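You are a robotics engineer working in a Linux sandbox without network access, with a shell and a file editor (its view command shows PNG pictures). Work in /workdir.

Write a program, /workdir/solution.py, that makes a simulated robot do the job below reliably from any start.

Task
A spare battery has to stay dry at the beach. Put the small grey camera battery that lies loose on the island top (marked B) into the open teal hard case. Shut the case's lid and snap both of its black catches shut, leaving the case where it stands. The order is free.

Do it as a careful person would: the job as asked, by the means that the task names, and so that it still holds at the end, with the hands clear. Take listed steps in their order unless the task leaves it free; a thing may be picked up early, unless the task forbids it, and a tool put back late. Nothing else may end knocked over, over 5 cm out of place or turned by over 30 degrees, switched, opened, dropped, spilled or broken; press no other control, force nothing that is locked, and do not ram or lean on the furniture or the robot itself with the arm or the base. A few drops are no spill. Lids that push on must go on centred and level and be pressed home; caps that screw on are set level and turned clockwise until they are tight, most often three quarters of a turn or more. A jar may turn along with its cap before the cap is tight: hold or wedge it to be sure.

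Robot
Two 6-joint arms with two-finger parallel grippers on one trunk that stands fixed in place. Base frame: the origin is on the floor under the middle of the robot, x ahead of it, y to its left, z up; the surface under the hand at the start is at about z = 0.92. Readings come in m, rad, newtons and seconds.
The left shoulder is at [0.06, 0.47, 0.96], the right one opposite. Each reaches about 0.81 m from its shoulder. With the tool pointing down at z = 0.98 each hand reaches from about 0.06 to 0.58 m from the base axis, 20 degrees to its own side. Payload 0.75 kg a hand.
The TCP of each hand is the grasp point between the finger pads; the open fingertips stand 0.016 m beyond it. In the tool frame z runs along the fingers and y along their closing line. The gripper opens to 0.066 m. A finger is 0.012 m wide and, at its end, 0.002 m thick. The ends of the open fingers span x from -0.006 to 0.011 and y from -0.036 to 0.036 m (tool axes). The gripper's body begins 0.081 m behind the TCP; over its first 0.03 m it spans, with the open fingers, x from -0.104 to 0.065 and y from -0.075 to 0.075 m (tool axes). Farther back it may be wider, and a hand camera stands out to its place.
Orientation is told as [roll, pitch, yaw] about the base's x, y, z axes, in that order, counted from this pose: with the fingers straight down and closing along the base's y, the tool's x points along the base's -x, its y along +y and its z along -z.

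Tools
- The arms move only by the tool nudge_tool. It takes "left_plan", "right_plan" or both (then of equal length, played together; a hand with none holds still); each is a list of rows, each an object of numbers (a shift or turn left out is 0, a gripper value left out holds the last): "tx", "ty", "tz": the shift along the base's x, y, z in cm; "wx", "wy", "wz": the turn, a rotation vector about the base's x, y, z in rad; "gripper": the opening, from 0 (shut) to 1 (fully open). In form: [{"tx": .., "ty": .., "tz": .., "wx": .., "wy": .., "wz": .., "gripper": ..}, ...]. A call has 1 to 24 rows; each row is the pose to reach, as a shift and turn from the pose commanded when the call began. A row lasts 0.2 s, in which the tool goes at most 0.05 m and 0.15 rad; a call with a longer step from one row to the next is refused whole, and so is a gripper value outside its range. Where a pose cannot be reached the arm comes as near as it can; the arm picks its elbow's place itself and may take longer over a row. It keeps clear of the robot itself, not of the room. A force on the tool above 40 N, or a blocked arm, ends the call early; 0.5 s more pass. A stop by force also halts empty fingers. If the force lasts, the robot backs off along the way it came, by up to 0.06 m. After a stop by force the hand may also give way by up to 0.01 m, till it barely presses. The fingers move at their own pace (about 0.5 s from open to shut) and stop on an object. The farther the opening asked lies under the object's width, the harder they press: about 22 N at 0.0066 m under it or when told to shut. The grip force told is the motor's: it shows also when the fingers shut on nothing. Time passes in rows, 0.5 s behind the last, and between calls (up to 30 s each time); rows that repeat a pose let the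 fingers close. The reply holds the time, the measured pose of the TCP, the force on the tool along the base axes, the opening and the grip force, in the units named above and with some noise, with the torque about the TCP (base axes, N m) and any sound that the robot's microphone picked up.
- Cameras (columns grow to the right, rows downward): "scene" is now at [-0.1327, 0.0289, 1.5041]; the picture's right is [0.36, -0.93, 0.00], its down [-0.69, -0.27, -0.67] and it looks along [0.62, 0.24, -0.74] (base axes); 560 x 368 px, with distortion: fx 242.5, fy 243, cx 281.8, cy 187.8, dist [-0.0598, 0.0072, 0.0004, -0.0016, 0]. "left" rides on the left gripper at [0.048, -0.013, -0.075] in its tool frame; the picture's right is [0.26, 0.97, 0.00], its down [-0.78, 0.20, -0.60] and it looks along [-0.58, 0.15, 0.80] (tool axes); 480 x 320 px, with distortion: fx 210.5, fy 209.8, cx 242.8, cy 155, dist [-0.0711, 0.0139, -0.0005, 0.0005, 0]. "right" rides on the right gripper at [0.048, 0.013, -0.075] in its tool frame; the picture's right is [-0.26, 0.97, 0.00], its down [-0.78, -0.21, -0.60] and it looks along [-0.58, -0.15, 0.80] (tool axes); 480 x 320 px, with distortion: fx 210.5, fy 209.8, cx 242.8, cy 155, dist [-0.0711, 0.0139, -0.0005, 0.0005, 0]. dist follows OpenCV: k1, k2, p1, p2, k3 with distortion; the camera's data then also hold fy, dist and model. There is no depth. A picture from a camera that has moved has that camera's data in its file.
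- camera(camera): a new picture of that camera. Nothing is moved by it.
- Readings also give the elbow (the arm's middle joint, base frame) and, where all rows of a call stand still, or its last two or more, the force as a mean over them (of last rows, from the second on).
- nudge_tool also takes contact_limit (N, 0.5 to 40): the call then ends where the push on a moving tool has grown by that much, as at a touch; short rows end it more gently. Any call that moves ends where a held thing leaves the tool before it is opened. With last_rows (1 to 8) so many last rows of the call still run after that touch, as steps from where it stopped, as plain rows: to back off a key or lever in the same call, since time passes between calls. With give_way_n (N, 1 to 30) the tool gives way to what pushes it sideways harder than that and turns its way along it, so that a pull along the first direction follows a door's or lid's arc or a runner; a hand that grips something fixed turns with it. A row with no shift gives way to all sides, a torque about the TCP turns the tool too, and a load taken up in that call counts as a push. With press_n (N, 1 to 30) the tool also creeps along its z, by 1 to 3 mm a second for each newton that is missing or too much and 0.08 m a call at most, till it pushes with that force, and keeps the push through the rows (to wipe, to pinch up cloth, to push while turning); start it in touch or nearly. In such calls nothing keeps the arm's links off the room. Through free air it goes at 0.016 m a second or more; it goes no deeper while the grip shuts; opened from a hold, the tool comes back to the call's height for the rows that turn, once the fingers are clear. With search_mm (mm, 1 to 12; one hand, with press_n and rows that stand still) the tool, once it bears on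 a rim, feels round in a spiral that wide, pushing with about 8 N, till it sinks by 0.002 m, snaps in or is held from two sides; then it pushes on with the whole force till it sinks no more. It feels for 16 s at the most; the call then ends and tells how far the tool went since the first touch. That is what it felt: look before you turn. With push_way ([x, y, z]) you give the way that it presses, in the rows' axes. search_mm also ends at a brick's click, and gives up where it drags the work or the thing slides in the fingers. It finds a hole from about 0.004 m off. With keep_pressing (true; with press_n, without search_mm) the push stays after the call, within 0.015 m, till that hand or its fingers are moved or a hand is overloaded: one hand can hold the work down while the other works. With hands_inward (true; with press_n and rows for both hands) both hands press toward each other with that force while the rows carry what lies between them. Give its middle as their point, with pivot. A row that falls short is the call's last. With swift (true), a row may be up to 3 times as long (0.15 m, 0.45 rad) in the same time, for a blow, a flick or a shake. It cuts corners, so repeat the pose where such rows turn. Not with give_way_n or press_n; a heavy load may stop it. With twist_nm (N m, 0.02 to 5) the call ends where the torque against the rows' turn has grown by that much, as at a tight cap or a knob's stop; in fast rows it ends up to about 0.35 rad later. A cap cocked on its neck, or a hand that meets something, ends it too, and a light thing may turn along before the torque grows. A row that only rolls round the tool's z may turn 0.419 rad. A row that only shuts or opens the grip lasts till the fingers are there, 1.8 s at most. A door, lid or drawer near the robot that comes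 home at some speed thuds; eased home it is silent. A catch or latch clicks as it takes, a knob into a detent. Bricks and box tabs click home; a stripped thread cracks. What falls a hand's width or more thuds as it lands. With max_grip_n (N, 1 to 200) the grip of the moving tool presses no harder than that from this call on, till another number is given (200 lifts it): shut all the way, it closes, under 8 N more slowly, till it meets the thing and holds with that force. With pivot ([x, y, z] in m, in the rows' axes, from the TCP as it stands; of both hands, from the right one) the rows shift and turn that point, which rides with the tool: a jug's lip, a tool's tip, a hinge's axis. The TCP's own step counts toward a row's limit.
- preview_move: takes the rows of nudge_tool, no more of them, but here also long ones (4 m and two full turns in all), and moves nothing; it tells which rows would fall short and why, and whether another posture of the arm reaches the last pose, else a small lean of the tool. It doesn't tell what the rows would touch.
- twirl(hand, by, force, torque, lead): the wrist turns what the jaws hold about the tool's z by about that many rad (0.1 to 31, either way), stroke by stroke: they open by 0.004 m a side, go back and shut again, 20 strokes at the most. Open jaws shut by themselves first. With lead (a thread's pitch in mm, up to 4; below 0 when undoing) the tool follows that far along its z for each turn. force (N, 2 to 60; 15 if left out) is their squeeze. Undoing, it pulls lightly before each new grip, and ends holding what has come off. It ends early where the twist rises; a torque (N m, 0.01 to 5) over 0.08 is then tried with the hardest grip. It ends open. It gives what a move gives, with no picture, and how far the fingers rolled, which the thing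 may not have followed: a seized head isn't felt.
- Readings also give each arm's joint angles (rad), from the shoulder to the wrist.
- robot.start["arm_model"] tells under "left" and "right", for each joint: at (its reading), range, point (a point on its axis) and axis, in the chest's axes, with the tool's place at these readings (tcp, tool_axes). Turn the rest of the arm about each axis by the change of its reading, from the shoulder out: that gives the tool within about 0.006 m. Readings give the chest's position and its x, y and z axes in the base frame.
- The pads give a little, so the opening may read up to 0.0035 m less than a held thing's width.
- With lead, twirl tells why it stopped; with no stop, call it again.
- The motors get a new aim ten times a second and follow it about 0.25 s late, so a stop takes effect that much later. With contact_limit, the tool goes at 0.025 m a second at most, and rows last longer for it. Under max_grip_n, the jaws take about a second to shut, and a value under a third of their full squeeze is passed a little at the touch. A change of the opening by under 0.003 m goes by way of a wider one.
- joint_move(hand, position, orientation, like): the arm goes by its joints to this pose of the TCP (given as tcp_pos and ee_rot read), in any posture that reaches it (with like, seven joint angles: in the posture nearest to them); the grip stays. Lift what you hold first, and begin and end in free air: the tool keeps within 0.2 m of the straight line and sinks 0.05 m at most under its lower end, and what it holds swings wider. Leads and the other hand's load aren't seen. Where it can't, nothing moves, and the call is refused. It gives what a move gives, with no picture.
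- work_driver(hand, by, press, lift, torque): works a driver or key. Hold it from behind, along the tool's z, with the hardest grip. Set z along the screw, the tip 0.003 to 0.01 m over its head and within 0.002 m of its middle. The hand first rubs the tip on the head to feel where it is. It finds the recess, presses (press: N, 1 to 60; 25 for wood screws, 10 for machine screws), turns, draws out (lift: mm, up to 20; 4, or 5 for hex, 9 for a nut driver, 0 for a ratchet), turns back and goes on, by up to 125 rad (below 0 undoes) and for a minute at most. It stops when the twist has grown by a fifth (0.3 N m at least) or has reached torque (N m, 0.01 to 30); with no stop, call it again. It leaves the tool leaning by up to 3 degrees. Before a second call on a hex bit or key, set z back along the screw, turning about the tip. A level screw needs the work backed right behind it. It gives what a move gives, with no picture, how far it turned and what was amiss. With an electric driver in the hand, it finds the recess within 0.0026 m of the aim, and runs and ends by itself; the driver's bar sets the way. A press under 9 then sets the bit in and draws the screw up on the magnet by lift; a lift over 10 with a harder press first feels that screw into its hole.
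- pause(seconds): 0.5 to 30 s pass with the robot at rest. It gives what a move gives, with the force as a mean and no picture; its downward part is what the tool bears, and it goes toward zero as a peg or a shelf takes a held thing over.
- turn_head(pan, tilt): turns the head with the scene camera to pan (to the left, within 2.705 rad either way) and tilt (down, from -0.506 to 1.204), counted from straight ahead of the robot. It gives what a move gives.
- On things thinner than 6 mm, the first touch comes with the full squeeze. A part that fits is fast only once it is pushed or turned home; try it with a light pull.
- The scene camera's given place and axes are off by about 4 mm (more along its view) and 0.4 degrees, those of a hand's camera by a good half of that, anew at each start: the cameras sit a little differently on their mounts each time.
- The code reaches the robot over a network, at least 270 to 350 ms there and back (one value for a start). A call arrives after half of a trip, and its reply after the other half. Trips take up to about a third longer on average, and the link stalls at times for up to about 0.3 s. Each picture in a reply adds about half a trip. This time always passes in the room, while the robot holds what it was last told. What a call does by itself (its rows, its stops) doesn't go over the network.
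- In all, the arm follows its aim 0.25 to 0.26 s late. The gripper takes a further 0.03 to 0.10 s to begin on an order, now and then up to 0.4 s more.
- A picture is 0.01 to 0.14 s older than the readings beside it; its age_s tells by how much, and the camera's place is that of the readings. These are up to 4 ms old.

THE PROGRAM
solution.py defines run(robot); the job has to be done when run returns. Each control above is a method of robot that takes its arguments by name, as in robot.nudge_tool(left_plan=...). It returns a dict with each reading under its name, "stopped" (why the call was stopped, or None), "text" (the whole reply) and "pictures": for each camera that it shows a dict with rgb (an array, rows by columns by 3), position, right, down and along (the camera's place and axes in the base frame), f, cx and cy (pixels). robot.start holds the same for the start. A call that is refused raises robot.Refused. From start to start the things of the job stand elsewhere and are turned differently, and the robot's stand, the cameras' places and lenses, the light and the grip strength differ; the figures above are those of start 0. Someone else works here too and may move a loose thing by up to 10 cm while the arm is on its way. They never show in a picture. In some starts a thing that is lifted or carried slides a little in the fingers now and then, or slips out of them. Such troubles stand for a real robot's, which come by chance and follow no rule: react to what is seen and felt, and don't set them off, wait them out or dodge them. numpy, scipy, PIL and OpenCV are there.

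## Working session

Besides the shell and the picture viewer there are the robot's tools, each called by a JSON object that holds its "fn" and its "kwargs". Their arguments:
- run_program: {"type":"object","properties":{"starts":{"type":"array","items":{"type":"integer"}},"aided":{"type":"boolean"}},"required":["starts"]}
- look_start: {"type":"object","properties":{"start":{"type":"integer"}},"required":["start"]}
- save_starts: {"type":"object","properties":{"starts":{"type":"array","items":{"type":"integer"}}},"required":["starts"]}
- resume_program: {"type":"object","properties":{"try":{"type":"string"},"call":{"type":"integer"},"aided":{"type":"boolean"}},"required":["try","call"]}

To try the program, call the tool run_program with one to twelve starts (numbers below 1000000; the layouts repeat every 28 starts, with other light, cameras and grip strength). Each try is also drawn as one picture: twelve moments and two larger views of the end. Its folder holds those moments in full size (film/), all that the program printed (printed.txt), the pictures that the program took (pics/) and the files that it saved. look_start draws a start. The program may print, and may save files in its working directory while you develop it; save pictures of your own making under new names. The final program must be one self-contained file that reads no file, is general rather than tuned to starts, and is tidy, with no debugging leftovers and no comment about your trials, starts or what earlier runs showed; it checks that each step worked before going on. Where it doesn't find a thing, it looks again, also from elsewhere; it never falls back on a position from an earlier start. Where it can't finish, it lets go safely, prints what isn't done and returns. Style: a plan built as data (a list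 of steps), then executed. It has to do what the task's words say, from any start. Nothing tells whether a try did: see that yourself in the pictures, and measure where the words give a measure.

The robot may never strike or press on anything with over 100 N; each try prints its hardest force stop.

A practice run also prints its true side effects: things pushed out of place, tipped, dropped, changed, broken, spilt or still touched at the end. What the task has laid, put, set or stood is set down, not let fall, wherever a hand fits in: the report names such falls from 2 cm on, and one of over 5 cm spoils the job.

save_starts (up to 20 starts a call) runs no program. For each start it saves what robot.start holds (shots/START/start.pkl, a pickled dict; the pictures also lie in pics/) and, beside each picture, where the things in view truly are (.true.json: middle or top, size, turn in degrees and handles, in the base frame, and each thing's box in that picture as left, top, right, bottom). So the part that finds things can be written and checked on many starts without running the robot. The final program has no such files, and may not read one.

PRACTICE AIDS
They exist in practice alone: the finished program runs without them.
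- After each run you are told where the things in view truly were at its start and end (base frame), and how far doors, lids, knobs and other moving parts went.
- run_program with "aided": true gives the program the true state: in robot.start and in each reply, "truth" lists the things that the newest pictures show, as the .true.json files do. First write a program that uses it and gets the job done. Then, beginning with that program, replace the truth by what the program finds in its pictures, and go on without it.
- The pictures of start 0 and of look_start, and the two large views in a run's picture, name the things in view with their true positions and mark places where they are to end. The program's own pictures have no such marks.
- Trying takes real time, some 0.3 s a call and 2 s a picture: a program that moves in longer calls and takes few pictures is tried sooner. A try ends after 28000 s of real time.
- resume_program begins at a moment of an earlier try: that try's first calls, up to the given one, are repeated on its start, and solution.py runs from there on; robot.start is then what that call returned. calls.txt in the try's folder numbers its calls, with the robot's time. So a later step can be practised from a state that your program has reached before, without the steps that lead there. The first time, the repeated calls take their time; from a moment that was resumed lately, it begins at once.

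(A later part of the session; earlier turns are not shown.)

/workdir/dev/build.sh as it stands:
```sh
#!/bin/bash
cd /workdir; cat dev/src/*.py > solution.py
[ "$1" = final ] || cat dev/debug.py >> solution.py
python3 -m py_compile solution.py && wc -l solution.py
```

```bash
cd /workdir && cat dev/debug.py; cat dev/src/d_planning.py
```

```text
# ======================= dev only: logging wrapper
import pickle as _pk, time as _tm, traceback as _tb
np.set_printoptions(precision=1, suppress=True, linewidth=200)
import builtins as _bi
_DBG=[]
def print(*a,**k):
    t=' '.join(str(x) for x in a); _DBG.append(t)
    if t.startswith(('Trying','Not done','The job','Traceback','cpu')) or 'big force' in t: _bi.print('#%d'%_N[0],t)
_LOG=[]; _T={}; _N=[0]; _P=[None]
_STD=('time','left_tcp','left_ee','left_con','left_mom','left_grip','left_joint a','left_elbow','right_tcp','right_ee','right_con','right_mom','right_grip','right_joint a','right_elbow','chest','head','taken','left joints allow','right joints allow','left_mean','right_mean','stops so far')
_wrap=lambda a:(a+pi)%(2*pi)-pi
def _truth(r):
    tr=r.get('truth') or []
    if isinstance(tr,dict): tr=tr.get('things',[])
    for t in tr: _T[t['name']]=t
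class _Rec:
    def __init__(s,r): s._r=r; s.start=r.start; s.Refused=r.Refused; _truth(r.start)
    def __getattr__(s,n):
        f=getattr(s._r,n)
        def g(**k):
            r=f(**k); _N[0]+=1; _truth(r)
            ex=[l for l in r['text'].split('\n') if l and not l.startswith(_STD)]
            if ex and n!='camera': print('   #%d'%_N[0],n,ex)
            for h in ('left','right'):
                F=r.get(h+'_contact_force')
                if F is not None and np.linalg.norm(F)>33: print('   #%d big force'%_N[0],h,F)
            _LOG.append((_N[0],n,k,r,deepcopy(_P[0].belief.values) if _P[0] else None)); return r
        return g
def _st():
    p=_P[0]; c=p.case.values; s='case %.3f %.3f %.1f ang %s'%(c[0],c[1],np.degrees(_wrap(c[2])),np.degrees(c[3:]))
    if 'hard case' in _T:
        t=_T['hard case']; a=radians(t['yaw']-90); g=lambda k:_T[k]['now'] if k in _T else None
        s+=' err %s %.1f true %s %s %s'%((c[:2]-np.array(t['centre'][:2])+.005*np.array([np.cos(a),np.sin(a)]))*1e3,np.degrees(_wrap(c[2]-a)),g('hard case lid'),g('left case catch'),g('right case catch'))
    return s
def _patch(owner,name,after):
    f=owner[name] if isinstance(owner,dict) else getattr(owner,name)
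    def g(*a,**k):
        r=f(*a,**k); after(r,*a,**k); return r
    if isinstance(owner,dict): owner[name]=g
    else: setattr(owner,name,g)
_FITS=[]
_acc=Workplace.accept
def _accept(s,pic,fits,least):
    before=[a.pose for a in s.arms]; c0=s.case.pose; v0,s0=s.belief.values.copy(),s.belief.spread.copy()
    r=_acc(s,pic,fits,least)
    d=[(inverse(s.case.pose)@a.pose-inverse(c0)@b)[:3,3]*1e3 for a,b in zip(s.arms,before) if not a.parked]
    _FITS.append((_N[0],v0,s0,s.belief.values.copy(),pic.pose.copy(),[a.mount for a in s.arms],[a.width for a in s.arms],[None if a.grasp is None else inverse(GRASPS[a.grasp]) for a in s.arms]))
    print(' #%d fit q'%_N[0],[round(float(f[0]),2) for f in fits],'hand shift',*d,_st(),*['dq%s'%(s.belief.values[a.part]*1e3).round() for a in s.arms if not a.parked]); return r
Workplace.accept=_accept
_sb=Workplace.see_battery
def _see(s,pic,wanted,close=False):
    before=[a.pose for a in s.arms]; b0=s.battery; r=_sb(s,pic,wanted,close); b=s.battery
    d=[(a.pose[:3,3]-b[:3,3]-p[:3,3]+b0[:3,3])*1e3 for a,p in zip(s.arms,before) if not a.parked]
    t=_T.get('camera battery')
    print(' #%d battery'%_N[0],r,'stance',[i for i,x in enumerate(STANCES) if x is s.stance],'%.3f %.3f'%tuple(b[:2,3]),'hand shift',*d,'err %s %.0f tilt %s'%((b[:3,3]-t['centre'])*1e3,np.degrees(_wrap(s.belief.values[8]-radians(t['yaw']))),t.get('tilt')) if t else ''); return r
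Workplace.see_battery=_see
_G=globals()
_patch(_G,'find_label',lambda r,*a:print('   label %.2f'%r[0]))
_patch(_G,'catch_angle',lambda r,p,c,l:print('   catch',l,None if r is None else round(np.degrees(r))))
_patch(Arm,'glide',lambda r,s,pose,**k:print('   #%d glide %s err'%(_N[0],k),(s.pose-pose)[:3,3]*1e3))
_patch(Arm,'settle',lambda r,s,pose:print('   #%d settle err'%_N[0],(s.pose-pose)[:3,3]*1e3))
_patch(Arm,'grip',lambda r,s,o:print('   #%d grip %.3f -> %.4f %.0fN'%(_N[0],o,s.width,s.squeeze)))
_patch(Arm,'go_to',lambda r,s,goal,*a:print('   #%d go_to %s err'%(_N[0],s.side),(s.pose-tool_pose(s.shoulder,goal))[:3,3]*1e3))
_ap=Workplace.approach
def _approach(place,path,frame):
    if np.isfinite(path.cost):
        z=path.poses[-1][:3,2]; print('  path',path.arm.side,'cost %.1f heading %.0f lean %.0f open %.3f'%(path.cost,np.degrees(np.arctan2(z[1],z[0])),np.degrees(np.arccos(-z[2])),path.opening))
    return _ap(place,path,frame)
Workplace.approach=_approach
for _n in ('get_ready','move_battery','shut_lid','raise_catch','snap_catch','recover'):
    def _mk(f,n):
        def g(place):
            _P[0]=place; print('== #%d %s'%(_N[0],n)); return f(place)
        return g
    _G[_n]=_mk(_G[_n],_n)
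_run=run
def run(robot):
    t=_tm.process_time()
    try: _run(_Rec(robot))
    except SystemError: pass
    except Exception: print(_tb.format_exc())
    finally:
        _pk.dump((_LOG,_FITS),open('log.pkl','wb')); print('cpu %.0f'%(_tm.process_time()-t)); open('dbg.txt','w').write('\n'.join(_DBG)+'\n')
_patch(_G,'shows_in_tray',lambda r,*a:print('   in tray',r))
# ---------------------------------------------------------------------------- choosing moves

@dataclass
class Path:
    """Tool poses for one arm, in the frame of the thing they are meant for."""
    arm: object = None
    poses: np.ndarray = None
    opening: float = 0.0
    cost: float = np.inf


def best_of(paths):
    return min([Path(), *paths], key=lambda path: path.cost)


def stretch(joints, ample):
    """Cost of a nearly straight elbow, at which the joints' friction reads as a great force."""
    return (np.maximum(ample - joints[..., 2].min(axis=-1), 0) / 0.25) ** 2


def strain(joints):
    """Cost of postures along the last axis but one: a stretched arm, a joint at its limit."""
    room = np.minimum(joints - JOINT_LOW, JOINT_HIGH - joints).min(axis=(-1, -2))
    jump = np.abs(np.diff(joints, axis=-2)).max(axis=(-1, -2), initial=0)
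    cost = stretch(joints, 1.0) + 0.05 * np.abs(joints[..., 0, 3] + joints[..., 0, 5])
    return np.where((room > 0.1) & (jump < 0.8), cost, np.inf)


def gap(points, boxes):
    """Least distance between each set of points and any of the boxes."""
    return np.min([box_distance(points, *box).min(axis=-1) for box in boxes], axis=0)


def body_gap(arm, joints, boxes):
    """Clearance of the arm and of the hand behind its fingers from the boxes and the table."""
    palm = apply(tool_pose(arm.shoulder, joints), arm.palm)
    balls, boxes = arm_balls(arm.shoulder, joints), boxes + [TABLE_BOX]
    return np.minimum(gap(palm, boxes), gap(balls, boxes) - ARM_RADIUS)


def tightness(clearance, least, ample):
    """Cost of a clearance: nothing when ample, growing as it shrinks, endless under the least."""
    cost = 3 * (np.maximum(ample - clearance, 0) / (ample - least)) ** 2
    return np.where(clearance < least, np.inf, cost)


def rate(arm, poses, costs, fingers, obstacles, only_best=True):
    """Add reach and clearance to the costs of candidate paths (candidates, stages, 4, 4).

    obstacles holds for each stage the boxes that the fingers and that the body must miss.
    A path costs more where the arm has begun one before, so that a new try goes another way.
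    With only_best, candidates that cannot be the best are left at an endless cost.
    """
    joints = joint_angles(arm.shoulder, poses)
    costs = costs + strain(joints) + sum(
        np.exp(-np.sum((joints[:, 0] - posture) ** 2, axis=-1) / 0.06) for posture in arm.tried)
    order, totals = np.argsort(costs)[:np.isfinite(costs).sum()], np.full(len(costs), np.inf)
    for start in range(0, len(order), 60):
        some = order[start:start + 60]
        if only_best and costs[some[0]] >= totals.min():
            break
        crowding = np.zeros(len(some))
        for stage, (for_fingers, for_body) in reversed(list(enumerate(obstacles))):
            crowding = np.maximum(crowding, tightness(
                body_gap(arm, joints[some, stage], for_body), 0.008, 0.035) + tightness(
                gap(apply(poses[some, stage], fingers), for_fingers), 0.003, 0.016))
            some, crowding = some[np.isfinite(crowding)], crowding[np.isfinite(crowding)]
        totals[some] = costs[some] + crowding
    return totals


def choose(arm, frame, poses, costs, opening, obstacles, load=np.zeros((0, 3))):
    fingers = np.vstack([finger_points(opening), load])
    totals = rate(arm, frame @ poses, costs, fingers, obstacles)
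    return Path(arm, poses[totals.argmin()], opening, totals.min())


def stages(*poses):
    return np.stack(poses, axis=-3)


def backed_off(poses, back, up=0.0):
    return shift(z=up) @ poses @ shift(z=-back)


def look_down(arm, point, boxes):
    """The hand's camera sees a point of the table past the fingertips."""
    heading, lean, distance = grid(degrees_from(-90, 90, 15), degrees_from(0, 50, 10), [0.2, 0.28])
    poses = stages(leaning(heading, lean) @ shift(0.2 * distance, 0, -distance))
    return choose(arm, shift(*point), poses, 2 * lean ** 2, FULL_OPENING, [(boxes, boxes)])


def all_grasps():
    """Tool poses in the battery's frame that grip it, their costs and the widths gripped."""
    turn, lean = grid(np.radians([0, 20, 90, 160, 180, 200, 270, 340]), degrees_from(-50, 50, 10))
    lengthwise = np.abs(np.sin(turn)) > 0.9
    poses = leaning(turn, lean) @ shift(*-TIP) @ shift(z=0.006)
    costs = 1.5 * lengthwise + 2 * np.sin(2 * turn) ** 2 + np.where(lean > 0, 1.5, 1) * lean ** 2
    return poses, costs, np.where(lengthwise, BATTERY_SIZE[X], BATTERY_SIZE[Y])


GRASPS, GRASP_COSTS, GRASP_WIDTHS = all_grasps()


def pick_up(grasps):
    """Stages of a grasp: two looks at the battery on the way down, then the grip."""
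    return stages(backed_off(grasps @ shift(x=0.015), 0.09, 0.02),
                  backed_off(grasps, 0.025, 0.018), grasps)


def rate_pick_ups(arm, case, batteries, which):
    """Costs of the given grasps (columns) on the battery in each of the given poses (rows)."""
    poses = (batteries[:, None, None] @ pick_up(GRASPS[which])).reshape(-1, 3, 4, 4)
    costs = rate(arm, poses, np.tile(GRASP_COSTS[which], len(batteries)),
                 finger_points(FULL_OPENING), [(case.boxes(), case.boxes())] * 3, only_best=False)
    return costs.reshape(len(batteries), -1)


def put_down(arm, case, grasp, frame, places, costs, height):
    """The best way to lower the gripped battery onto one of the places, from a height."""
    index, tilt = grid(range(len(places)), degrees_from(-30, 30, 15))
    hinge = GRASPS[grasp, :3, Y]
    tipped = np.tile(np.eye(4), (len(tilt), 1, 1))
    tipped[:, :3, :3] = Rotation.from_rotvec(np.outer(tilt, hinge)).as_matrix()
    lowest = apply(tipped, BATTERY_POINTS)[..., Z].min(axis=1)
    tools = places[index.astype(int)] @ shift(z=-lowest) @ tipped @ GRASPS[grasp]
    poses = stages(*(shift(z=part * height) @ tools for part in (1, 0.5, 0)))
    return choose(arm, frame, poses, costs[index.astype(int)] + 6 * tilt ** 2,
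                  min(GRASP_WIDTHS[grasp] + 0.016, FULL_OPENING),
                  [(case.boxes(), case.boxes())] * 3, apply(inverse(GRASPS[grasp]), BATTERY_POINTS))


def into_tray(arm, case, grasp):
    x, y, heading = grid([-0.02, 0, 0.02], np.arange(-0.06, 0.061, 0.03), degrees_from(0, 345, 15))
    places = shift(x, y, TRAY_FLOOR) @ spin(Z, heading)
    return put_down(arm, case, grasp, case.pose, places, 3 * np.hypot(x, y), 0.07)


def table_places(spots):
    index, heading = grid(range(len(spots)), degrees_from(0, 345, 15))
    return shift(*spots[index.astype(int)].T) @ spin(Z, heading)


def onto_table(arm, case, grasp, places, costs):
    return put_down(arm, case, grasp, np.eye(4), places, costs, 0.03)


def handover_costs(arm, case, places):
    """For each place on the table, what it costs this arm to bring the battery on from there."""
    which = np.flatnonzero(GRASPS[:, Y, Y] > 0.99)
    onward = [into_tray(arm, case, grasp).cost for grasp in which]
    costs = (rate_pick_ups(arm, case, places @ STANCES[0], which) + onward).min(axis=1)
    return np.tile(costs.reshape(-1, 2, 12).min(axis=1), 2).ravel()


def battery_trip(arms, case, battery, spots):
    """The best grasp and the way on from it: into the tray, or to where the other arm reaches.

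    Returns the grasp's number, the path that puts the battery down, and whether into the tray.
    """
    everything = np.arange(len(GRASPS))
    pick_costs = {arm: rate_pick_ups(arm, case, battery[None], everything)[0] for arm in arms}
    best, best_cost = (None, Path(), False), np.inf
    for to_tray, extra in ((True, 0), (False, 2.5)):
        for arm, other in (arms, arms[::-1]):
            costs = pick_costs[arm] + extra
            if costs.min() >= best_cost or not (to_tray or len(spots)):
                continue
            if not to_tray:
                places = table_places(spots)
                onward = (handover_costs(other, case, places)
                          + 3 * np.linalg.norm(places[:, :3, 3] - battery[:3, 3], axis=1))
            for grasp in np.argsort(costs)[:24]:
                if costs[grasp] >= best_cost:
                    break
                path = (into_tray(arm, case, grasp) if to_tray
                        else onto_table(arm, case, grasp, places, onward))
                if costs[grasp] + path.cost < best_cost:
                    best, best_cost = (grasp, path, to_tray), costs[grasp] + path.cost
    return best


def lid_sweep(arm, case, by_edge):
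    """Shut fingers carry the lid round its hinge until it drops.

    They push on its back or, by_edge, reach over from the front and draw it along by its top edge.
    """
    lid = case.angle(LID)
    last = max(lid - radians(50), radians(7))
    if by_edge:
        y, heading, lean, roll = grid([-0.085, 0.085], degrees_from(150, 210, 10),
                                      degrees_from(40, 70, 5), [0, pi])
        axes, costs = leaning(heading, lean, roll), 2 + lean ** 2
        upward = axes[:, :3, X] * np.sign(axes[:, Z, X, None])
        offset, radius = 0.022 * axes[:, :3, Z] + 0.005 * upward, LID_LENGTH
        angles = np.linspace(lid + radians(5), last, 6)
    else:
        y, heading, lean, roll = grid([-0.07, -0.035, 0, 0.035, 0.07], degrees_from(0, 345, 15),
                                      np.radians([0, 20, 35, 50, 65, 80]), degrees_from(0, 270, 90))
        axes, offset, radius = leaning(heading, lean, roll), np.zeros(3), 0.105
        against = np.maximum(-axes[:, :3, Z] @ [np.sin(lid), 0, -np.cos(lid)], 0)
        costs = 12 * against ** 2 + 0.5 * lean ** 2 + 5 * np.abs(y)
        angles = np.linspace(lid + radians(28), last, 6)
    hand = shift(y=y) @ shift(*offset.T) @ axes @ shift(*-TIP)
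    sweep = [HINGE @ shift(radius * np.cos(a), 0, radius * np.sin(a)) @ hand for a in angles]
    ready = shift(z=0.03 * by_edge) @ sweep[0]
    tray = case.boxes(without=[LID])
    obstacles = [(case.boxes(), case.boxes())] * 2
    for angle in np.minimum(angles, lid):
        swing = np.arange(angle, 0, -0.3) if angle < LID_FALLS else [angle, angle - 0.12]
        lids = [case.with_angle(LID, lower).boxes((TRAY,) + CATCHES)[::2] for lower in swing]
        obstacles.append((tray, sum(lids, tray)))
    poses = stages(backed_off(ready, 0.05, 0.02), ready, *sweep)
    return choose(arm, case.pose, poses, costs, 0.0, obstacles)


def catch_lift(arm, case, link, opening):
    """The lower of the open fingers slides under a catch from its side, and rises past it.

    To keep a stretched arm's wrist low, the hand may lean over further as it rises.
    """
    side, slant, lean, roll, further = grid(
        [1, -1], degrees_from(-25, 45, 5), degrees_from(35, 65, 5), [pi / 2, -pi / 2], [0, 0.25])
    heading = side * (pi / 2 + slant)
    axes = leaning(heading, lean, roll)
    lower_tip = TIP + np.outer(np.sign(-axes[:, Z, Y]), [0, opening / 2, 0])
    under, rising, risen = (
        shift(0.104 - 0.004 * np.sin(slant), CATCH_Y[link] + 0.002 * side, 0.008 + 0.06 * part)
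        @ leaning(heading, lean + further * part, roll) @ shift(*-lower_tip.T)
        for part in (0, 0.5, 1))
    poses = stages(backed_off(under, 0.07, 0.03), backed_off(under, 0.04), under, rising, risen)
    camera_faces_case = axes[:, X, X] > 0
    costs = 3 * (lean - radians(55)) ** 2 + slant ** 2 + 2 * further + 1.0 * ~camera_faces_case
    obstacles = [(case.boxes(), case.boxes())] * 2 + [(case.boxes([link]), case.boxes())] * 3
    return choose(arm, case.pose, poses, costs, opening, obstacles)


PINCH_WIDTHS = np.arange(FULL_OPENING, 0.025, -0.005)


def pinching(pose, width):
    """The tool's pose at a narrower opening, with the finger on the lid still in its place."""
    outward = np.sign(pose[..., X, Y])
    return pose @ shift(y=outward * (width - FULL_OPENING) / 2)


def catch_pinch(arm, case, link):
    """One fingertip stands on the lid while the other presses the raised catch home."""
    slant, dip, lean, roll = grid(degrees_from(-25, 25, 12.5), np.radians([16, 22, 30]),
                                  degrees_from(-45, 45, 7.5), [pi / 2, -pi / 2])
    axes = spin(Z, slant) @ spin(Y, dip) @ spin(X, lean)
    y = CATCH_Y[link] - apply(axes, [[0.04, 0, 0.012]])[:, 0, Y]
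    standing = (shift(0.048, y, LID_TOP + 0.005 * np.abs(np.sin(lean))) @ axes
                @ shift(x=FULL_OPENING / 2) @ FINGERS_DOWN @ spin(Z, roll) @ shift(*-TIP))
    poses = stages(backed_off(standing, 0.05, 0.04), backed_off(standing, 0.0, 0.02), standing)
    camera_below = np.maximum(-standing[:, Z, X], 0)
    costs = 6 * slant ** 2 + 3 * lean ** 2 + 10 * (dip - radians(19)) ** 2 + camera_below
    others = [box for other in CATCHES if other != link
              for box in case.boxes(without=(TRAY, LID, link))]
    return choose(arm, case.pose, poses, costs, FULL_OPENING, [(others, case.boxes())] * 3)


def raised(arm, joints, height):
    """Postures with the hand at a height or above, each with its cost.

    The hand rises as it is, drawn in more or less, or else the whole arm swings up at the shoulder.
    """
    tool = tool_pose(arm.shoulder, joints)
    outward, rise = (tool[:3, 3] - arm.shoulder)[:2], max(TABLE + height - tool[Z, 3], 0)
    drawn_in = shift(*np.outer(-unit(outward), [0, 0.03, 0.08, 0.16, 0.26]), rise) @ tool
    swung = joints - np.arctan2(rise, np.linalg.norm(outward)) * np.eye(6)[1]
    postures = np.vstack([joint_angles(arm.shoulder, drawn_in), swung])
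    costs = [0] * len(drawn_in) + [0.5]
    return zip(np.clip(postures, JOINT_LOW + 0.05, JOINT_HIGH - 0.05), costs)


def route(arm, goal, boxes, fingers, loaded):
    """Joint angles that lead to a goal clear of the boxes; low over the table when loaded."""
    ends = np.array([arm.joints, goal])
    ways = [([ends[0], first, second, goal], first_cost + second_cost)
            for height in (0, 0.06, 0.09, 0.13, 0.18, 0.24, 0.3)
            for (first, first_cost), (second, second_cost)
            in product(*(raised(arm, end, height) for end in ends))]
    corners, costs = map(np.array, zip(*ways))
    joints = np.concatenate([np.linspace(corners[:, leg], corners[:, leg + 1], count, axis=1)[:, 1:]
                             for leg, count in enumerate((6, 15, 6))], axis=1)
    places = tool_pose(arm.shoulder, joints)[..., :3, 3]
    costs += (3 * np.linalg.norm(np.diff(places, axis=1), axis=-1).sum(axis=1)
              + 10 * loaded * (places[..., Z].max(axis=1) - TABLE) + stretch(joints, 0.85))

    def clearance(postures):
        tips = apply(tool_pose(arm.shoulder, postures), fingers)
        table = tips[..., Z].min(axis=-1) - TABLE + 0.015
        return np.minimum(np.minimum(gap(tips, boxes), table), body_gap(arm, postures, boxes))

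    least = min(clearance(ends).min() - 0.003, 0.015)
    best, best_cost = None, np.inf
    for index in np.argsort(costs):
        if costs[index] >= best_cost:
            break
        crowding = tightness(clearance(joints[index]), least, 0.045)
        cost = costs[index] + 2 * crowding.mean() + 0.3 * crowding.max()
        if cost < best_cost:
            best, best_cost = corners[index, 1:], cost
    if best is None:
        raise Setback("there is no clear way for the arm")
    return best
```

```bash
cd /workdir && cat dev/src/a_geometry.py dev/src/b_models.py
```

```text
"""Put the spare camera battery into the hard case, shut the lid and snap both catches.

The case and the battery are found by fitting models of them to the pictures. Each move is
chosen from many hand poses by reach and clearance, aimed with the hand's own camera, and
checked afterwards. Poses are 4 x 4 matrices in the base frame; units are m, rad and N.
"""
from contextlib import suppress
from copy import deepcopy
from dataclasses import dataclass
from functools import cache, partial
from itertools import product
from math import pi, radians

import cv2
import numpy as np
from scipy import ndimage
from scipy.optimize import minimize
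from scipy.spatial import ConvexHull
from scipy.spatial.transform import Rotation

X, Y, Z = 0, 1, 2
TABLE = 0.92


class Setback(Exception):
    """A step did not go as planned; the message says how."""


# ---------------------------------------------------------------------------- geometry

def shift(x=0.0, y=0.0, z=0.0):
    """Pose of a plain shift; arrays give a stack of poses."""
    offset = np.stack(np.broadcast_arrays(x, y, z), axis=-1)
    pose = np.tile(np.eye(4), offset.shape[:-1] + (1, 1))
    pose[..., :3, 3] = offset
    return pose


def spin(axis, angle):
    """Pose of a turn about one axis; an array gives a stack of poses."""
    pose = np.tile(np.eye(4), np.shape(angle) + (1, 1))
    i, j = (axis + 1) % 3, (axis + 2) % 3
    pose[..., i, i] = pose[..., j, j] = np.cos(angle)
    pose[..., j, i] = np.sin(angle)
    pose[..., i, j] = -np.sin(angle)
    return pose


def pose_of(rotation, position):
    pose = np.eye(4)
    pose[:3, :3], pose[:3, 3] = rotation, position
    return pose


def apply(pose, points):
    """Points (n, 3) carried by a pose or by each of a stack of poses."""
    return np.asarray(points) @ np.swapaxes(pose[..., :3, :3], -1, -2) + pose[..., None, :3, 3]


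def difference(start, end):
    """Shift and rotation vector from one pose to another, along the base's axes."""
    turn = Rotation.from_matrix(end[..., :3, :3] @ np.swapaxes(start[..., :3, :3], -1, -2))
    return end[..., :3, 3] - start[..., :3, 3], turn.as_rotvec()


def apart(start, end):
    return np.linalg.norm(end[:3, 3] - start[:3, 3])


def unit(vectors):
    return vectors / (np.linalg.norm(vectors, axis=-1, keepdims=True) + 1e-12)


def grid(*values):
    """Every combination of the given values, as one array for each argument."""
    return np.array(list(product(*values)), dtype=float).T


def degrees_from(first, last, step):
    return np.radians(np.arange(first, last + 1e-6, step))


inverse = np.linalg.inv
FINGERS_DOWN = spin(Y, pi)


def leaning(heading, lean, roll=0.0):
    """Tool axes with the fingers leaning toward a heading, then rolled about themselves."""
    return spin(Z, heading) @ spin(Y, -lean) @ FINGERS_DOWN @ spin(Z, roll)


def ring(x0, x1, y0, y1, z, radius=0.0, inset=0.0):
    """Corners of a level rectangle, rounded if a radius is given."""
    middles = [(x1 - radius, y1 - radius), (x0 + radius, y1 - radius),
               (x0 + radius, y0 + radius), (x1 - radius, y0 + radius)]
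    arc = np.linspace(0, pi / 2, 4 if radius else 1)
    return np.array([(x + (radius - inset) * np.cos(a), y + (radius - inset) * np.sin(a), z)
                     for k, (x, y) in enumerate(middles) for a in arc + k * pi / 2])


def block(x0, x1, y0, y1, z0, z1):
    return [ring(x0, x1, y0, y1, z0), ring(x0, x1, y0, y1, z1)]


def edge_dots(rings, spacing):
    """Dots along the edges of a solid made of stacked rings, and the edges' directions."""
    edges = [pair for r in rings for pair in zip(r, np.roll(r, -1, axis=0))]
    edges += [pair for low, high in zip(rings, rings[1:]) for pair in zip(low, high)]
    dots, ways = [], []
    for a, b in edges:
        count = max(1, round(np.linalg.norm(b - a) / spacing))
        dots += [a + (b - a) * (k + 0.5) / count for k in range(count)]
        ways += [unit(b - a)] * count
    return np.array(dots), np.array(ways)


def skin(rings, spacing):
    """Corners and edge dots of a solid: the points that stand for it in clearance checks."""
    return np.vstack(rings + [edge_dots(rings, spacing)[0]])


class Piece:
    """A convex solid of one colour that rides on one link of a thing."""

    def __init__(self, link, colour, rings):
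        self.link, self.colour, self.corners = link, colour, np.vstack(rings)
        self.faces = np.unique(ConvexHull(self.corners).equations.round(7), axis=0)
        self.dots, self.ways = edge_dots(rings, 0.003)

    def first_hit(self, origin, rays):
        """How far each ray goes until it enters the piece; infinite where it misses."""
        slope = rays @ self.faces[:, :3].T + 1e-12
        reach = -(self.faces[:, :3] @ origin + self.faces[:, 3]) / slope
        enter = np.where(slope < 0, reach, 0.0).max(axis=1)
        leave = np.where(slope > 0, reach, np.inf).min(axis=1)
        return np.where(enter < leave, enter, np.inf)


def box_distance(points, pose, bounds):
    """Distance from points to a box (x0, x1, y0, y1, z0, z1) at a pose; below 0 inside."""
    local = (points - pose[:3, 3]) @ pose[:3, :3]
    beyond = np.maximum(np.array(bounds[::2]) - local, local - np.array(bounds[1::2]))
    return np.linalg.norm(np.maximum(beyond, 0), axis=-1) + np.minimum(beyond.max(axis=-1), 0)


# ---------------------------------------------------------------------------- the things
# The case's own frame stands on the table under the tray's middle, with x toward the catches.

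NOTHING, TEAL, BLACK = 0, 1, 2
TRAY, LID = 0, 1
CATCHES = (2, 3)
CATCH_Y = {2: -0.055, 3: 0.055}
HINGE = shift(-0.068, 0, 0.05)
CATCH_PIVOT = shift(0.0705, 0, 0.028)
LID_LENGTH, LID_THICKNESS, LID_TOP = 0.132, 0.015, 0.065
TRAY_FLOOR = 0.004
CATCH_LENGTH, CATCH_BACK = 0.046, 0.007
OPEN_LID, OPEN_CATCH = radians(100), radians(80)
LID_FALLS = radians(70)  # above this angle, the hinge holds the lid where it is put

CASE_PIECES = [
    Piece(TRAY, TEAL, [ring(-0.0646, 0.0646, -0.0996, 0.0996, z, 0.012, inset)
                       for z, inset in ((0, 0.003), (0.003, 0), (0.049, 0))]),
    Piece(LID, TEAL, [ring(0.003, LID_LENGTH, -0.0996, 0.0996, z, 0.005, inset)
                      for z, inset in ((0.002, 0), (0.012, 0), (0.0142, 0.002))]),
    Piece(LID, BLACK, block(0.0084, 0.1255, -0.094, 0.094, 0.0014, 0.004)),
    Piece(LID, TEAL, block(0.13, 0.147, -0.018, 0.018, 0.005, 0.010))]
for _link, _y in CATCH_Y.items():
    CASE_PIECES += [
        Piece(LID, TEAL, block(0.13, 0.139, _y - 0.013, _y + 0.013, 0.001, 0.007)),
        Piece(TRAY, TEAL, block(0.06, 0.075, _y - 0.020, _y - 0.015, 0.022, 0.034)),
        Piece(TRAY, TEAL, block(0.06, 0.075, _y + 0.015, _y + 0.020, 0.022, 0.034)),
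        Piece(_link, BLACK, block(0.003, 0.0065, -0.014, 0.014, -0.003, 0.0335)),
        Piece(_link, BLACK, block(-0.0045, 0.0065, -0.014, 0.014, 0.0302, 0.0335)),
        Piece(_link, BLACK, block(0.0035, 0.0065, -0.010, 0.010, 0.0335, CATCH_LENGTH))]

CASE_BOXES = {
    TRAY: [(-0.067, -0.060, -0.1, 0.1, 0, 0.05), (0.060, 0.065, -0.1, 0.1, 0, 0.05),
           (-0.065, 0.065, -0.1, -0.095, 0, 0.05), (-0.065, 0.065, 0.095, 0.1, 0, 0.05)],
    LID: [(0, LID_LENGTH, -0.1, 0.1, 0, LID_THICKNESS), (0.13, 0.139, -0.068, 0.068, 0, 0.007),
          (0.13, 0.147, -0.018, 0.018, 0.005, 0.010)],
    **{link: [(-0.004, CATCH_BACK, -0.014, 0.014, -0.003, CATCH_LENGTH)] for link in CATCHES}}

TABLE_BOX = (shift(z=TABLE), (-2, 2, -2, 2, -1, 0))
ROOM_FOR_CASE = (shift(z=TABLE), (0.22, 1, -0.6, 0.6, 0, 0.2))  # kept clear until it is found
BATTERY_SIZE = np.array([0.052, 0.036, 0.018])
BATTERY_POINTS = skin(block(*np.outer(BATTERY_SIZE, [-0.5, 0.5]).ravel()), 0.018)
LABEL = shift(z=BATTERY_SIZE[Z] / 2)
# The ways the battery can rest on the table: flat, on a long edge, or on an end.
STANCES = [shift(z=BATTERY_SIZE[up] / 2) @ spin(axis, angle) for up, axis, angle in (
    (Z, Z, 0), (Y, X, pi / 2), (Y, X, -pi / 2), (X, Y, pi / 2), (X, Y, -pi / 2))]


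def standing_at(values):
    """Pose on the table with this x, y and heading."""
    return shift(*values[:2], TABLE) @ spin(Z, values[2])


@dataclass
class Case:
    """Where the case stands (x, y, heading) and the angles of its lid and two catches."""
    values: np.ndarray

    @property
    def pose(self):
        return standing_at(self.values)

    def angle(self, link):
        return self.values[2 + link]

    def with_angle(self, link, angle):
        values = self.values.copy()
        values[2 + link] = angle
        return Case(values)

    def links(self):
        tray = self.pose
        return [tray, tray @ HINGE @ spin(Y, -self.angle(LID))] + [
            tray @ shift(y=CATCH_Y[link]) @ CATCH_PIVOT @ spin(Y, self.angle(link))
            for link in CATCHES]

    def boxes(self, without=()):
        return [(pose, bounds) for link, pose in enumerate(self.links())
                if link not in without for bounds in CASE_BOXES[link]]


# ---------------------------------------------------------------------------- the robot's body

UPPER_ARM, FOREARM, WRIST_TO_TCP, ELBOW_BEND = 0.3059, 0.3, 0.1997, 0.196
JOINT_LOW = np.array([-2.0, -1.7, 0.47, -2.95, 0.15, -2.95])
JOINT_HIGH = np.array([2.0, 1.15, 2.9, 2.95, 2.15, 2.95])
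FULL_OPENING = 0.066
TIP = np.array([0.0037, 0.0, 0.0157])


def tool_pose(shoulder, joints):
    """The tool's pose at these joint angles (waist to wrist roll, counted as on the right arm)."""
    waist, upper, elbow, twist, wrist, roll = np.moveaxis(joints, -1, 0)
    return (shift(*shoulder) @ spin(Z, waist) @ spin(Y, upper + ELBOW_BEND) @ shift(z=UPPER_ARM)
            @ spin(Y, elbow - ELBOW_BEND) @ shift(z=FOREARM) @ spin(Z, twist) @ spin(Y, wrist)
            @ spin(Z, roll) @ shift(z=WRIST_TO_TCP))


def joint_angles(shoulder, pose):
    """The elbow-up joint angles for a tool pose; out of reach, those of the stretched arm."""
    to_wrist = pose[..., :3, 3] - WRIST_TO_TCP * pose[..., :3, 2] - shoulder
    x, y, z = np.moveaxis(to_wrist, -1, 0)
    cosine = (x * x + y * y + z * z - UPPER_ARM ** 2 - FOREARM ** 2) / (2 * UPPER_ARM * FOREARM)
    bend, waist = np.arccos(np.clip(cosine, -1, 1)), np.arctan2(y, x)
    upper = np.arctan2(np.hypot(x, y), z) - np.arctan2(FOREARM * np.sin(bend),
                                                       UPPER_ARM + FOREARM * np.cos(bend))
    rest = spin(Y, -upper - bend) @ spin(Z, -waist) @ pose
    return np.stack([waist, upper - ELBOW_BEND, bend + ELBOW_BEND,
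                     np.arctan2(rest[..., 1, 2], rest[..., 0, 2]),
                     np.arccos(np.clip(rest[..., 2, 2], -1, 1)),
                     np.arctan2(rest[..., 2, 1], -rest[..., 2, 0])], axis=-1)


def arm_balls(shoulder, joints):
    """Middles of the balls, ARM_RADIUS wide, that stand for the upper arm and the forearm."""
    waist, upper, elbow = np.moveaxis(joints, -1, 0)[:3]
    root = shift(*shoulder) @ spin(Z, waist) @ spin(Y, upper + ELBOW_BEND)
    bent = root @ shift(z=UPPER_ARM) @ spin(Y, elbow - ELBOW_BEND)
    return np.concatenate([apply(root, np.outer([0.2, 0.25], [0, 0, 1])),
                           apply(bent, np.outer(np.linspace(0, FOREARM, 11), [0, 0, 1]))], axis=-2)


ARM_RADIUS = 0.035


def finger_rings(opening, side):
    """Cross sections of one finger in the tool frame, from its tip to its root."""
    sections = ((0.0157, -0.0013, 0.0088, 0, 0.0015), (-0.06, -0.0245, 0.026, 0.005, 0.032),
                (-0.081, -0.022, 0.022, 0.003, 0.03))
    return [ring(x0, x1, side * (opening / 2 + y0), side * (opening / 2 + y1), z)
            for z, x0, x1, y0, y1 in sections]


def finger_points(opening):
    return np.vstack([skin(finger_rings(opening, side), 0.012) for side in (1, -1)])


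def palm_points(camera):
    """Rail, motor, wrist link, the mount on the tool's -x side, and the hand camera."""
    blocks = (block(-0.023, 0.023, -0.075, 0.075, -0.111, -0.081),
              block(-0.04, 0.022, -0.035, 0.035, -0.2, -0.111),
              [ring(-0.112, -0.06, -0.025, 0.025, -0.104), ring(-0.1, -0.04, -0.025, 0.025, -0.15)])
    housing = apply(camera, skin(block(-0.011, 0.011, -0.011, 0.011, -0.022, 0), 0.02))
    return np.vstack([skin(rings, 0.025) for rings in blocks] + [housing])
```

```bash
cd /workdir && dev/build.sh
```

```text
1635 solution.py
```

{"fn": "run_program", "kwargs": {"starts": [19600,19605], "aided": true}}

```text
start 19600: the program ran to its end; ended at 227 s after 125 calls; force stops 0; side effects: none; picture: runs/044_start19600/film.png
truly, at the start (base frame, m): camera battery middle [0.345, -0.074, 0.929], turned 77.0 degrees; hard case middle [0.549, 0.234, 0.945], turned 114.0 degrees; hard case lid middle [0.464, 0.197, 1.037], turned to 100.4 degrees (shut 0.0, open 120.0); left case catch middle [0.651, 0.219, 0.948], turned to 80.0 degrees (shut 0.0, open 80.0); right case catch middle [0.607, 0.32, 0.948], turned to 80.0 degrees (shut 0.0, open 80.0); tripod leg middle [0.64, -0.457, 0.95], turned to -0.0 degrees (shut -60.0, open 60.0); tripod leg middle [0.672, -0.442, 0.996], turned to -0.0 degrees (shut -60.0, open 60.0); tripod leg middle [0.705, -0.426, 1.042], turned to -0.0 degrees (shut -60.0, open 60.0); tripod head middle [0.722, -0.434, 1.132], turned to 12.0 degrees (shut -45.0, open 45.0); flexible tripod middle [0.73, -0.422, 1.096], turned -90.0 degrees
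truly, at the end (base frame, m): hard case middle [0.552, 0.234, 0.945], turned 114.0 degrees; hard case lid middle [0.549, 0.233, 0.977], turned to -0.0 degrees (shut 0.0, open 120.0); left case catch middle [0.639, 0.212, 0.969], turned to 0.0 degrees (shut 0.0, open 80.0); right case catch middle [0.595, 0.313, 0.969], turned to 0.0 degrees (shut 0.0, open 80.0); wallet middle [0.6, 0.481, 0.929], turned -76.0 degrees; tripod leg middle [0.64, -0.457, 0.95], turned to -0.0 degrees (shut -60.0, open 60.0)
truly, parts that move: hard case lid turns from 0 (shut) to 120 (open) degrees: 100.4 at the start, -0 to 100.6 on the way, -0 at the end; left case catch turns from 0 (shut) to 80 (open) degrees: 80 at the start, 0 to 80 on the way, 0 at the end; right case catch turns from 0 (shut) to 80 (open) degrees: 80 at the start, 0 to 80 on the way, 0 at the end; tripod leg turns from -60 (shut) to 60 (open) degrees: -0 at the start, -0 to -0 on the way, -0 at the end; tripod leg turns from -60 (shut) to 60 (open) degrees: -0 at the start, -0 to -0 on the way, -0 at the end; tripod leg turns from -60 (shut) to 60 (open) degrees: -0 at the start, -0 to -0 on the way, -0 at the end; tripod head turns from -45 (shut) to 45 (open) degrees: 12 at the start, 12 to 12 on the way, 12 at the end; island top drawer slides from 0 (shut) to 380 (open) mm: 0 at the start, 0 to 0 on the way, 0 at the end
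#26    #26 big force left [31.6, -9.5, 5.1]
#99    #99 big force left [35.4, -4.8, -2.1]
#125 The job is done.
#125 cpu 30

start 19605: the program ran to its end; ended at 432 s after 210 calls; force stops 0; side effects: none; picture: runs/044_start19605/film.png
truly, at the start (base frame, m): camera battery middle [0.603, -0.029, 0.929], turned 82.0 degrees; hard case middle [0.383, 0.118, 0.945], turned -125.0 degrees; hard case lid middle [0.459, 0.065, 1.037], turned to 100.4 degrees (shut 0.0, open 120.0); left case catch middle [0.342, 0.213, 0.948], turned to 80.0 degrees (shut 0.0, open 80.0); right case catch middle [0.279, 0.123, 0.948], turned to 80.0 degrees (shut 0.0, open 80.0); tripod leg middle [0.64, -0.457, 0.95], turned to -0.0 degrees (shut -60.0, open 60.0); tripod leg middle [0.672, -0.442, 0.996], turned to -0.0 degrees (shut -60.0, open 60.0); tripod leg middle [0.705, -0.426, 1.042], turned to -0.0 degrees (shut -60.0, open 60.0); tripod head middle [0.722, -0.434, 1.132], turned to 12.0 degrees (shut -45.0, open 45.0); flexible tripod middle [0.73, -0.422, 1.096], turned -90.0 degrees; wallet middle [0.6, 0.456, 0.929], turned -76.0 degrees
truly, at the end (base frame, m): hard case middle [0.387, 0.117, 0.945], turned -125.0 degrees; hard case lid middle [0.39, 0.115, 0.977], turned to -0.0 degrees (shut 0.0, open 120.0); left case catch middle [0.361, 0.203, 0.969], turned to 0.0 degrees (shut 0.0, open 80.0); right case catch middle [0.298, 0.112, 0.969], turned to 0.0 degrees (shut 0.0, open 80.0); wallet middle [0.6, 0.456, 0.929], turned -76.0 degrees; tripod leg middle [0.64, -0.457, 0.95], turned to -0.0 degrees (shut -60.0, open 60.0); tripod leg middle [0.672, -0.442, 0.996], turned to -0.0 degrees (shut -60.0, open 60.0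)
truly, parts that move: hard case lid turns from 0 (shut) to 120 (open) degrees: 100.4 at the start, -0 to 100.7 on the way, -0 at the end; left case catch turns from 0 (shut) to 80 (open) degrees: 80 at the start, 0 to 80 on the way, 0 at the end; right case catch turns from 0 (shut) to 80 (open) degrees: 80 at the start, 0 to 80 on the way, 0 at the end; tripod leg turns from -60 (shut) to 60 (open) degrees: -0 at the start, -0 to -0 on the way, -0 at the end; tripod leg turns from -60 (shut) to 60 (open) degrees: -0 at the start, -0 to -0 on the way, -0 at the end; tripod leg turns from -60 (shut) to 60 (open) degrees: -0 at the start, -0 to -0 on the way, -0 at the end; tripod head turns from -45 (shut) to 45 (open) degrees: 12 at the start, 12 to 12 on the way, 12 at the end; island top drawer slides from 0 (shut) to 380 (open) mm: 0 at the start, 0 to 0 on the way, 0 at the end
#41 Trying to put the battery into the case: the battery is not to be seen.
#61 Trying to put the battery into the case: the battery is not where it was.
#210 The job is done.
#210 cpu 78
```

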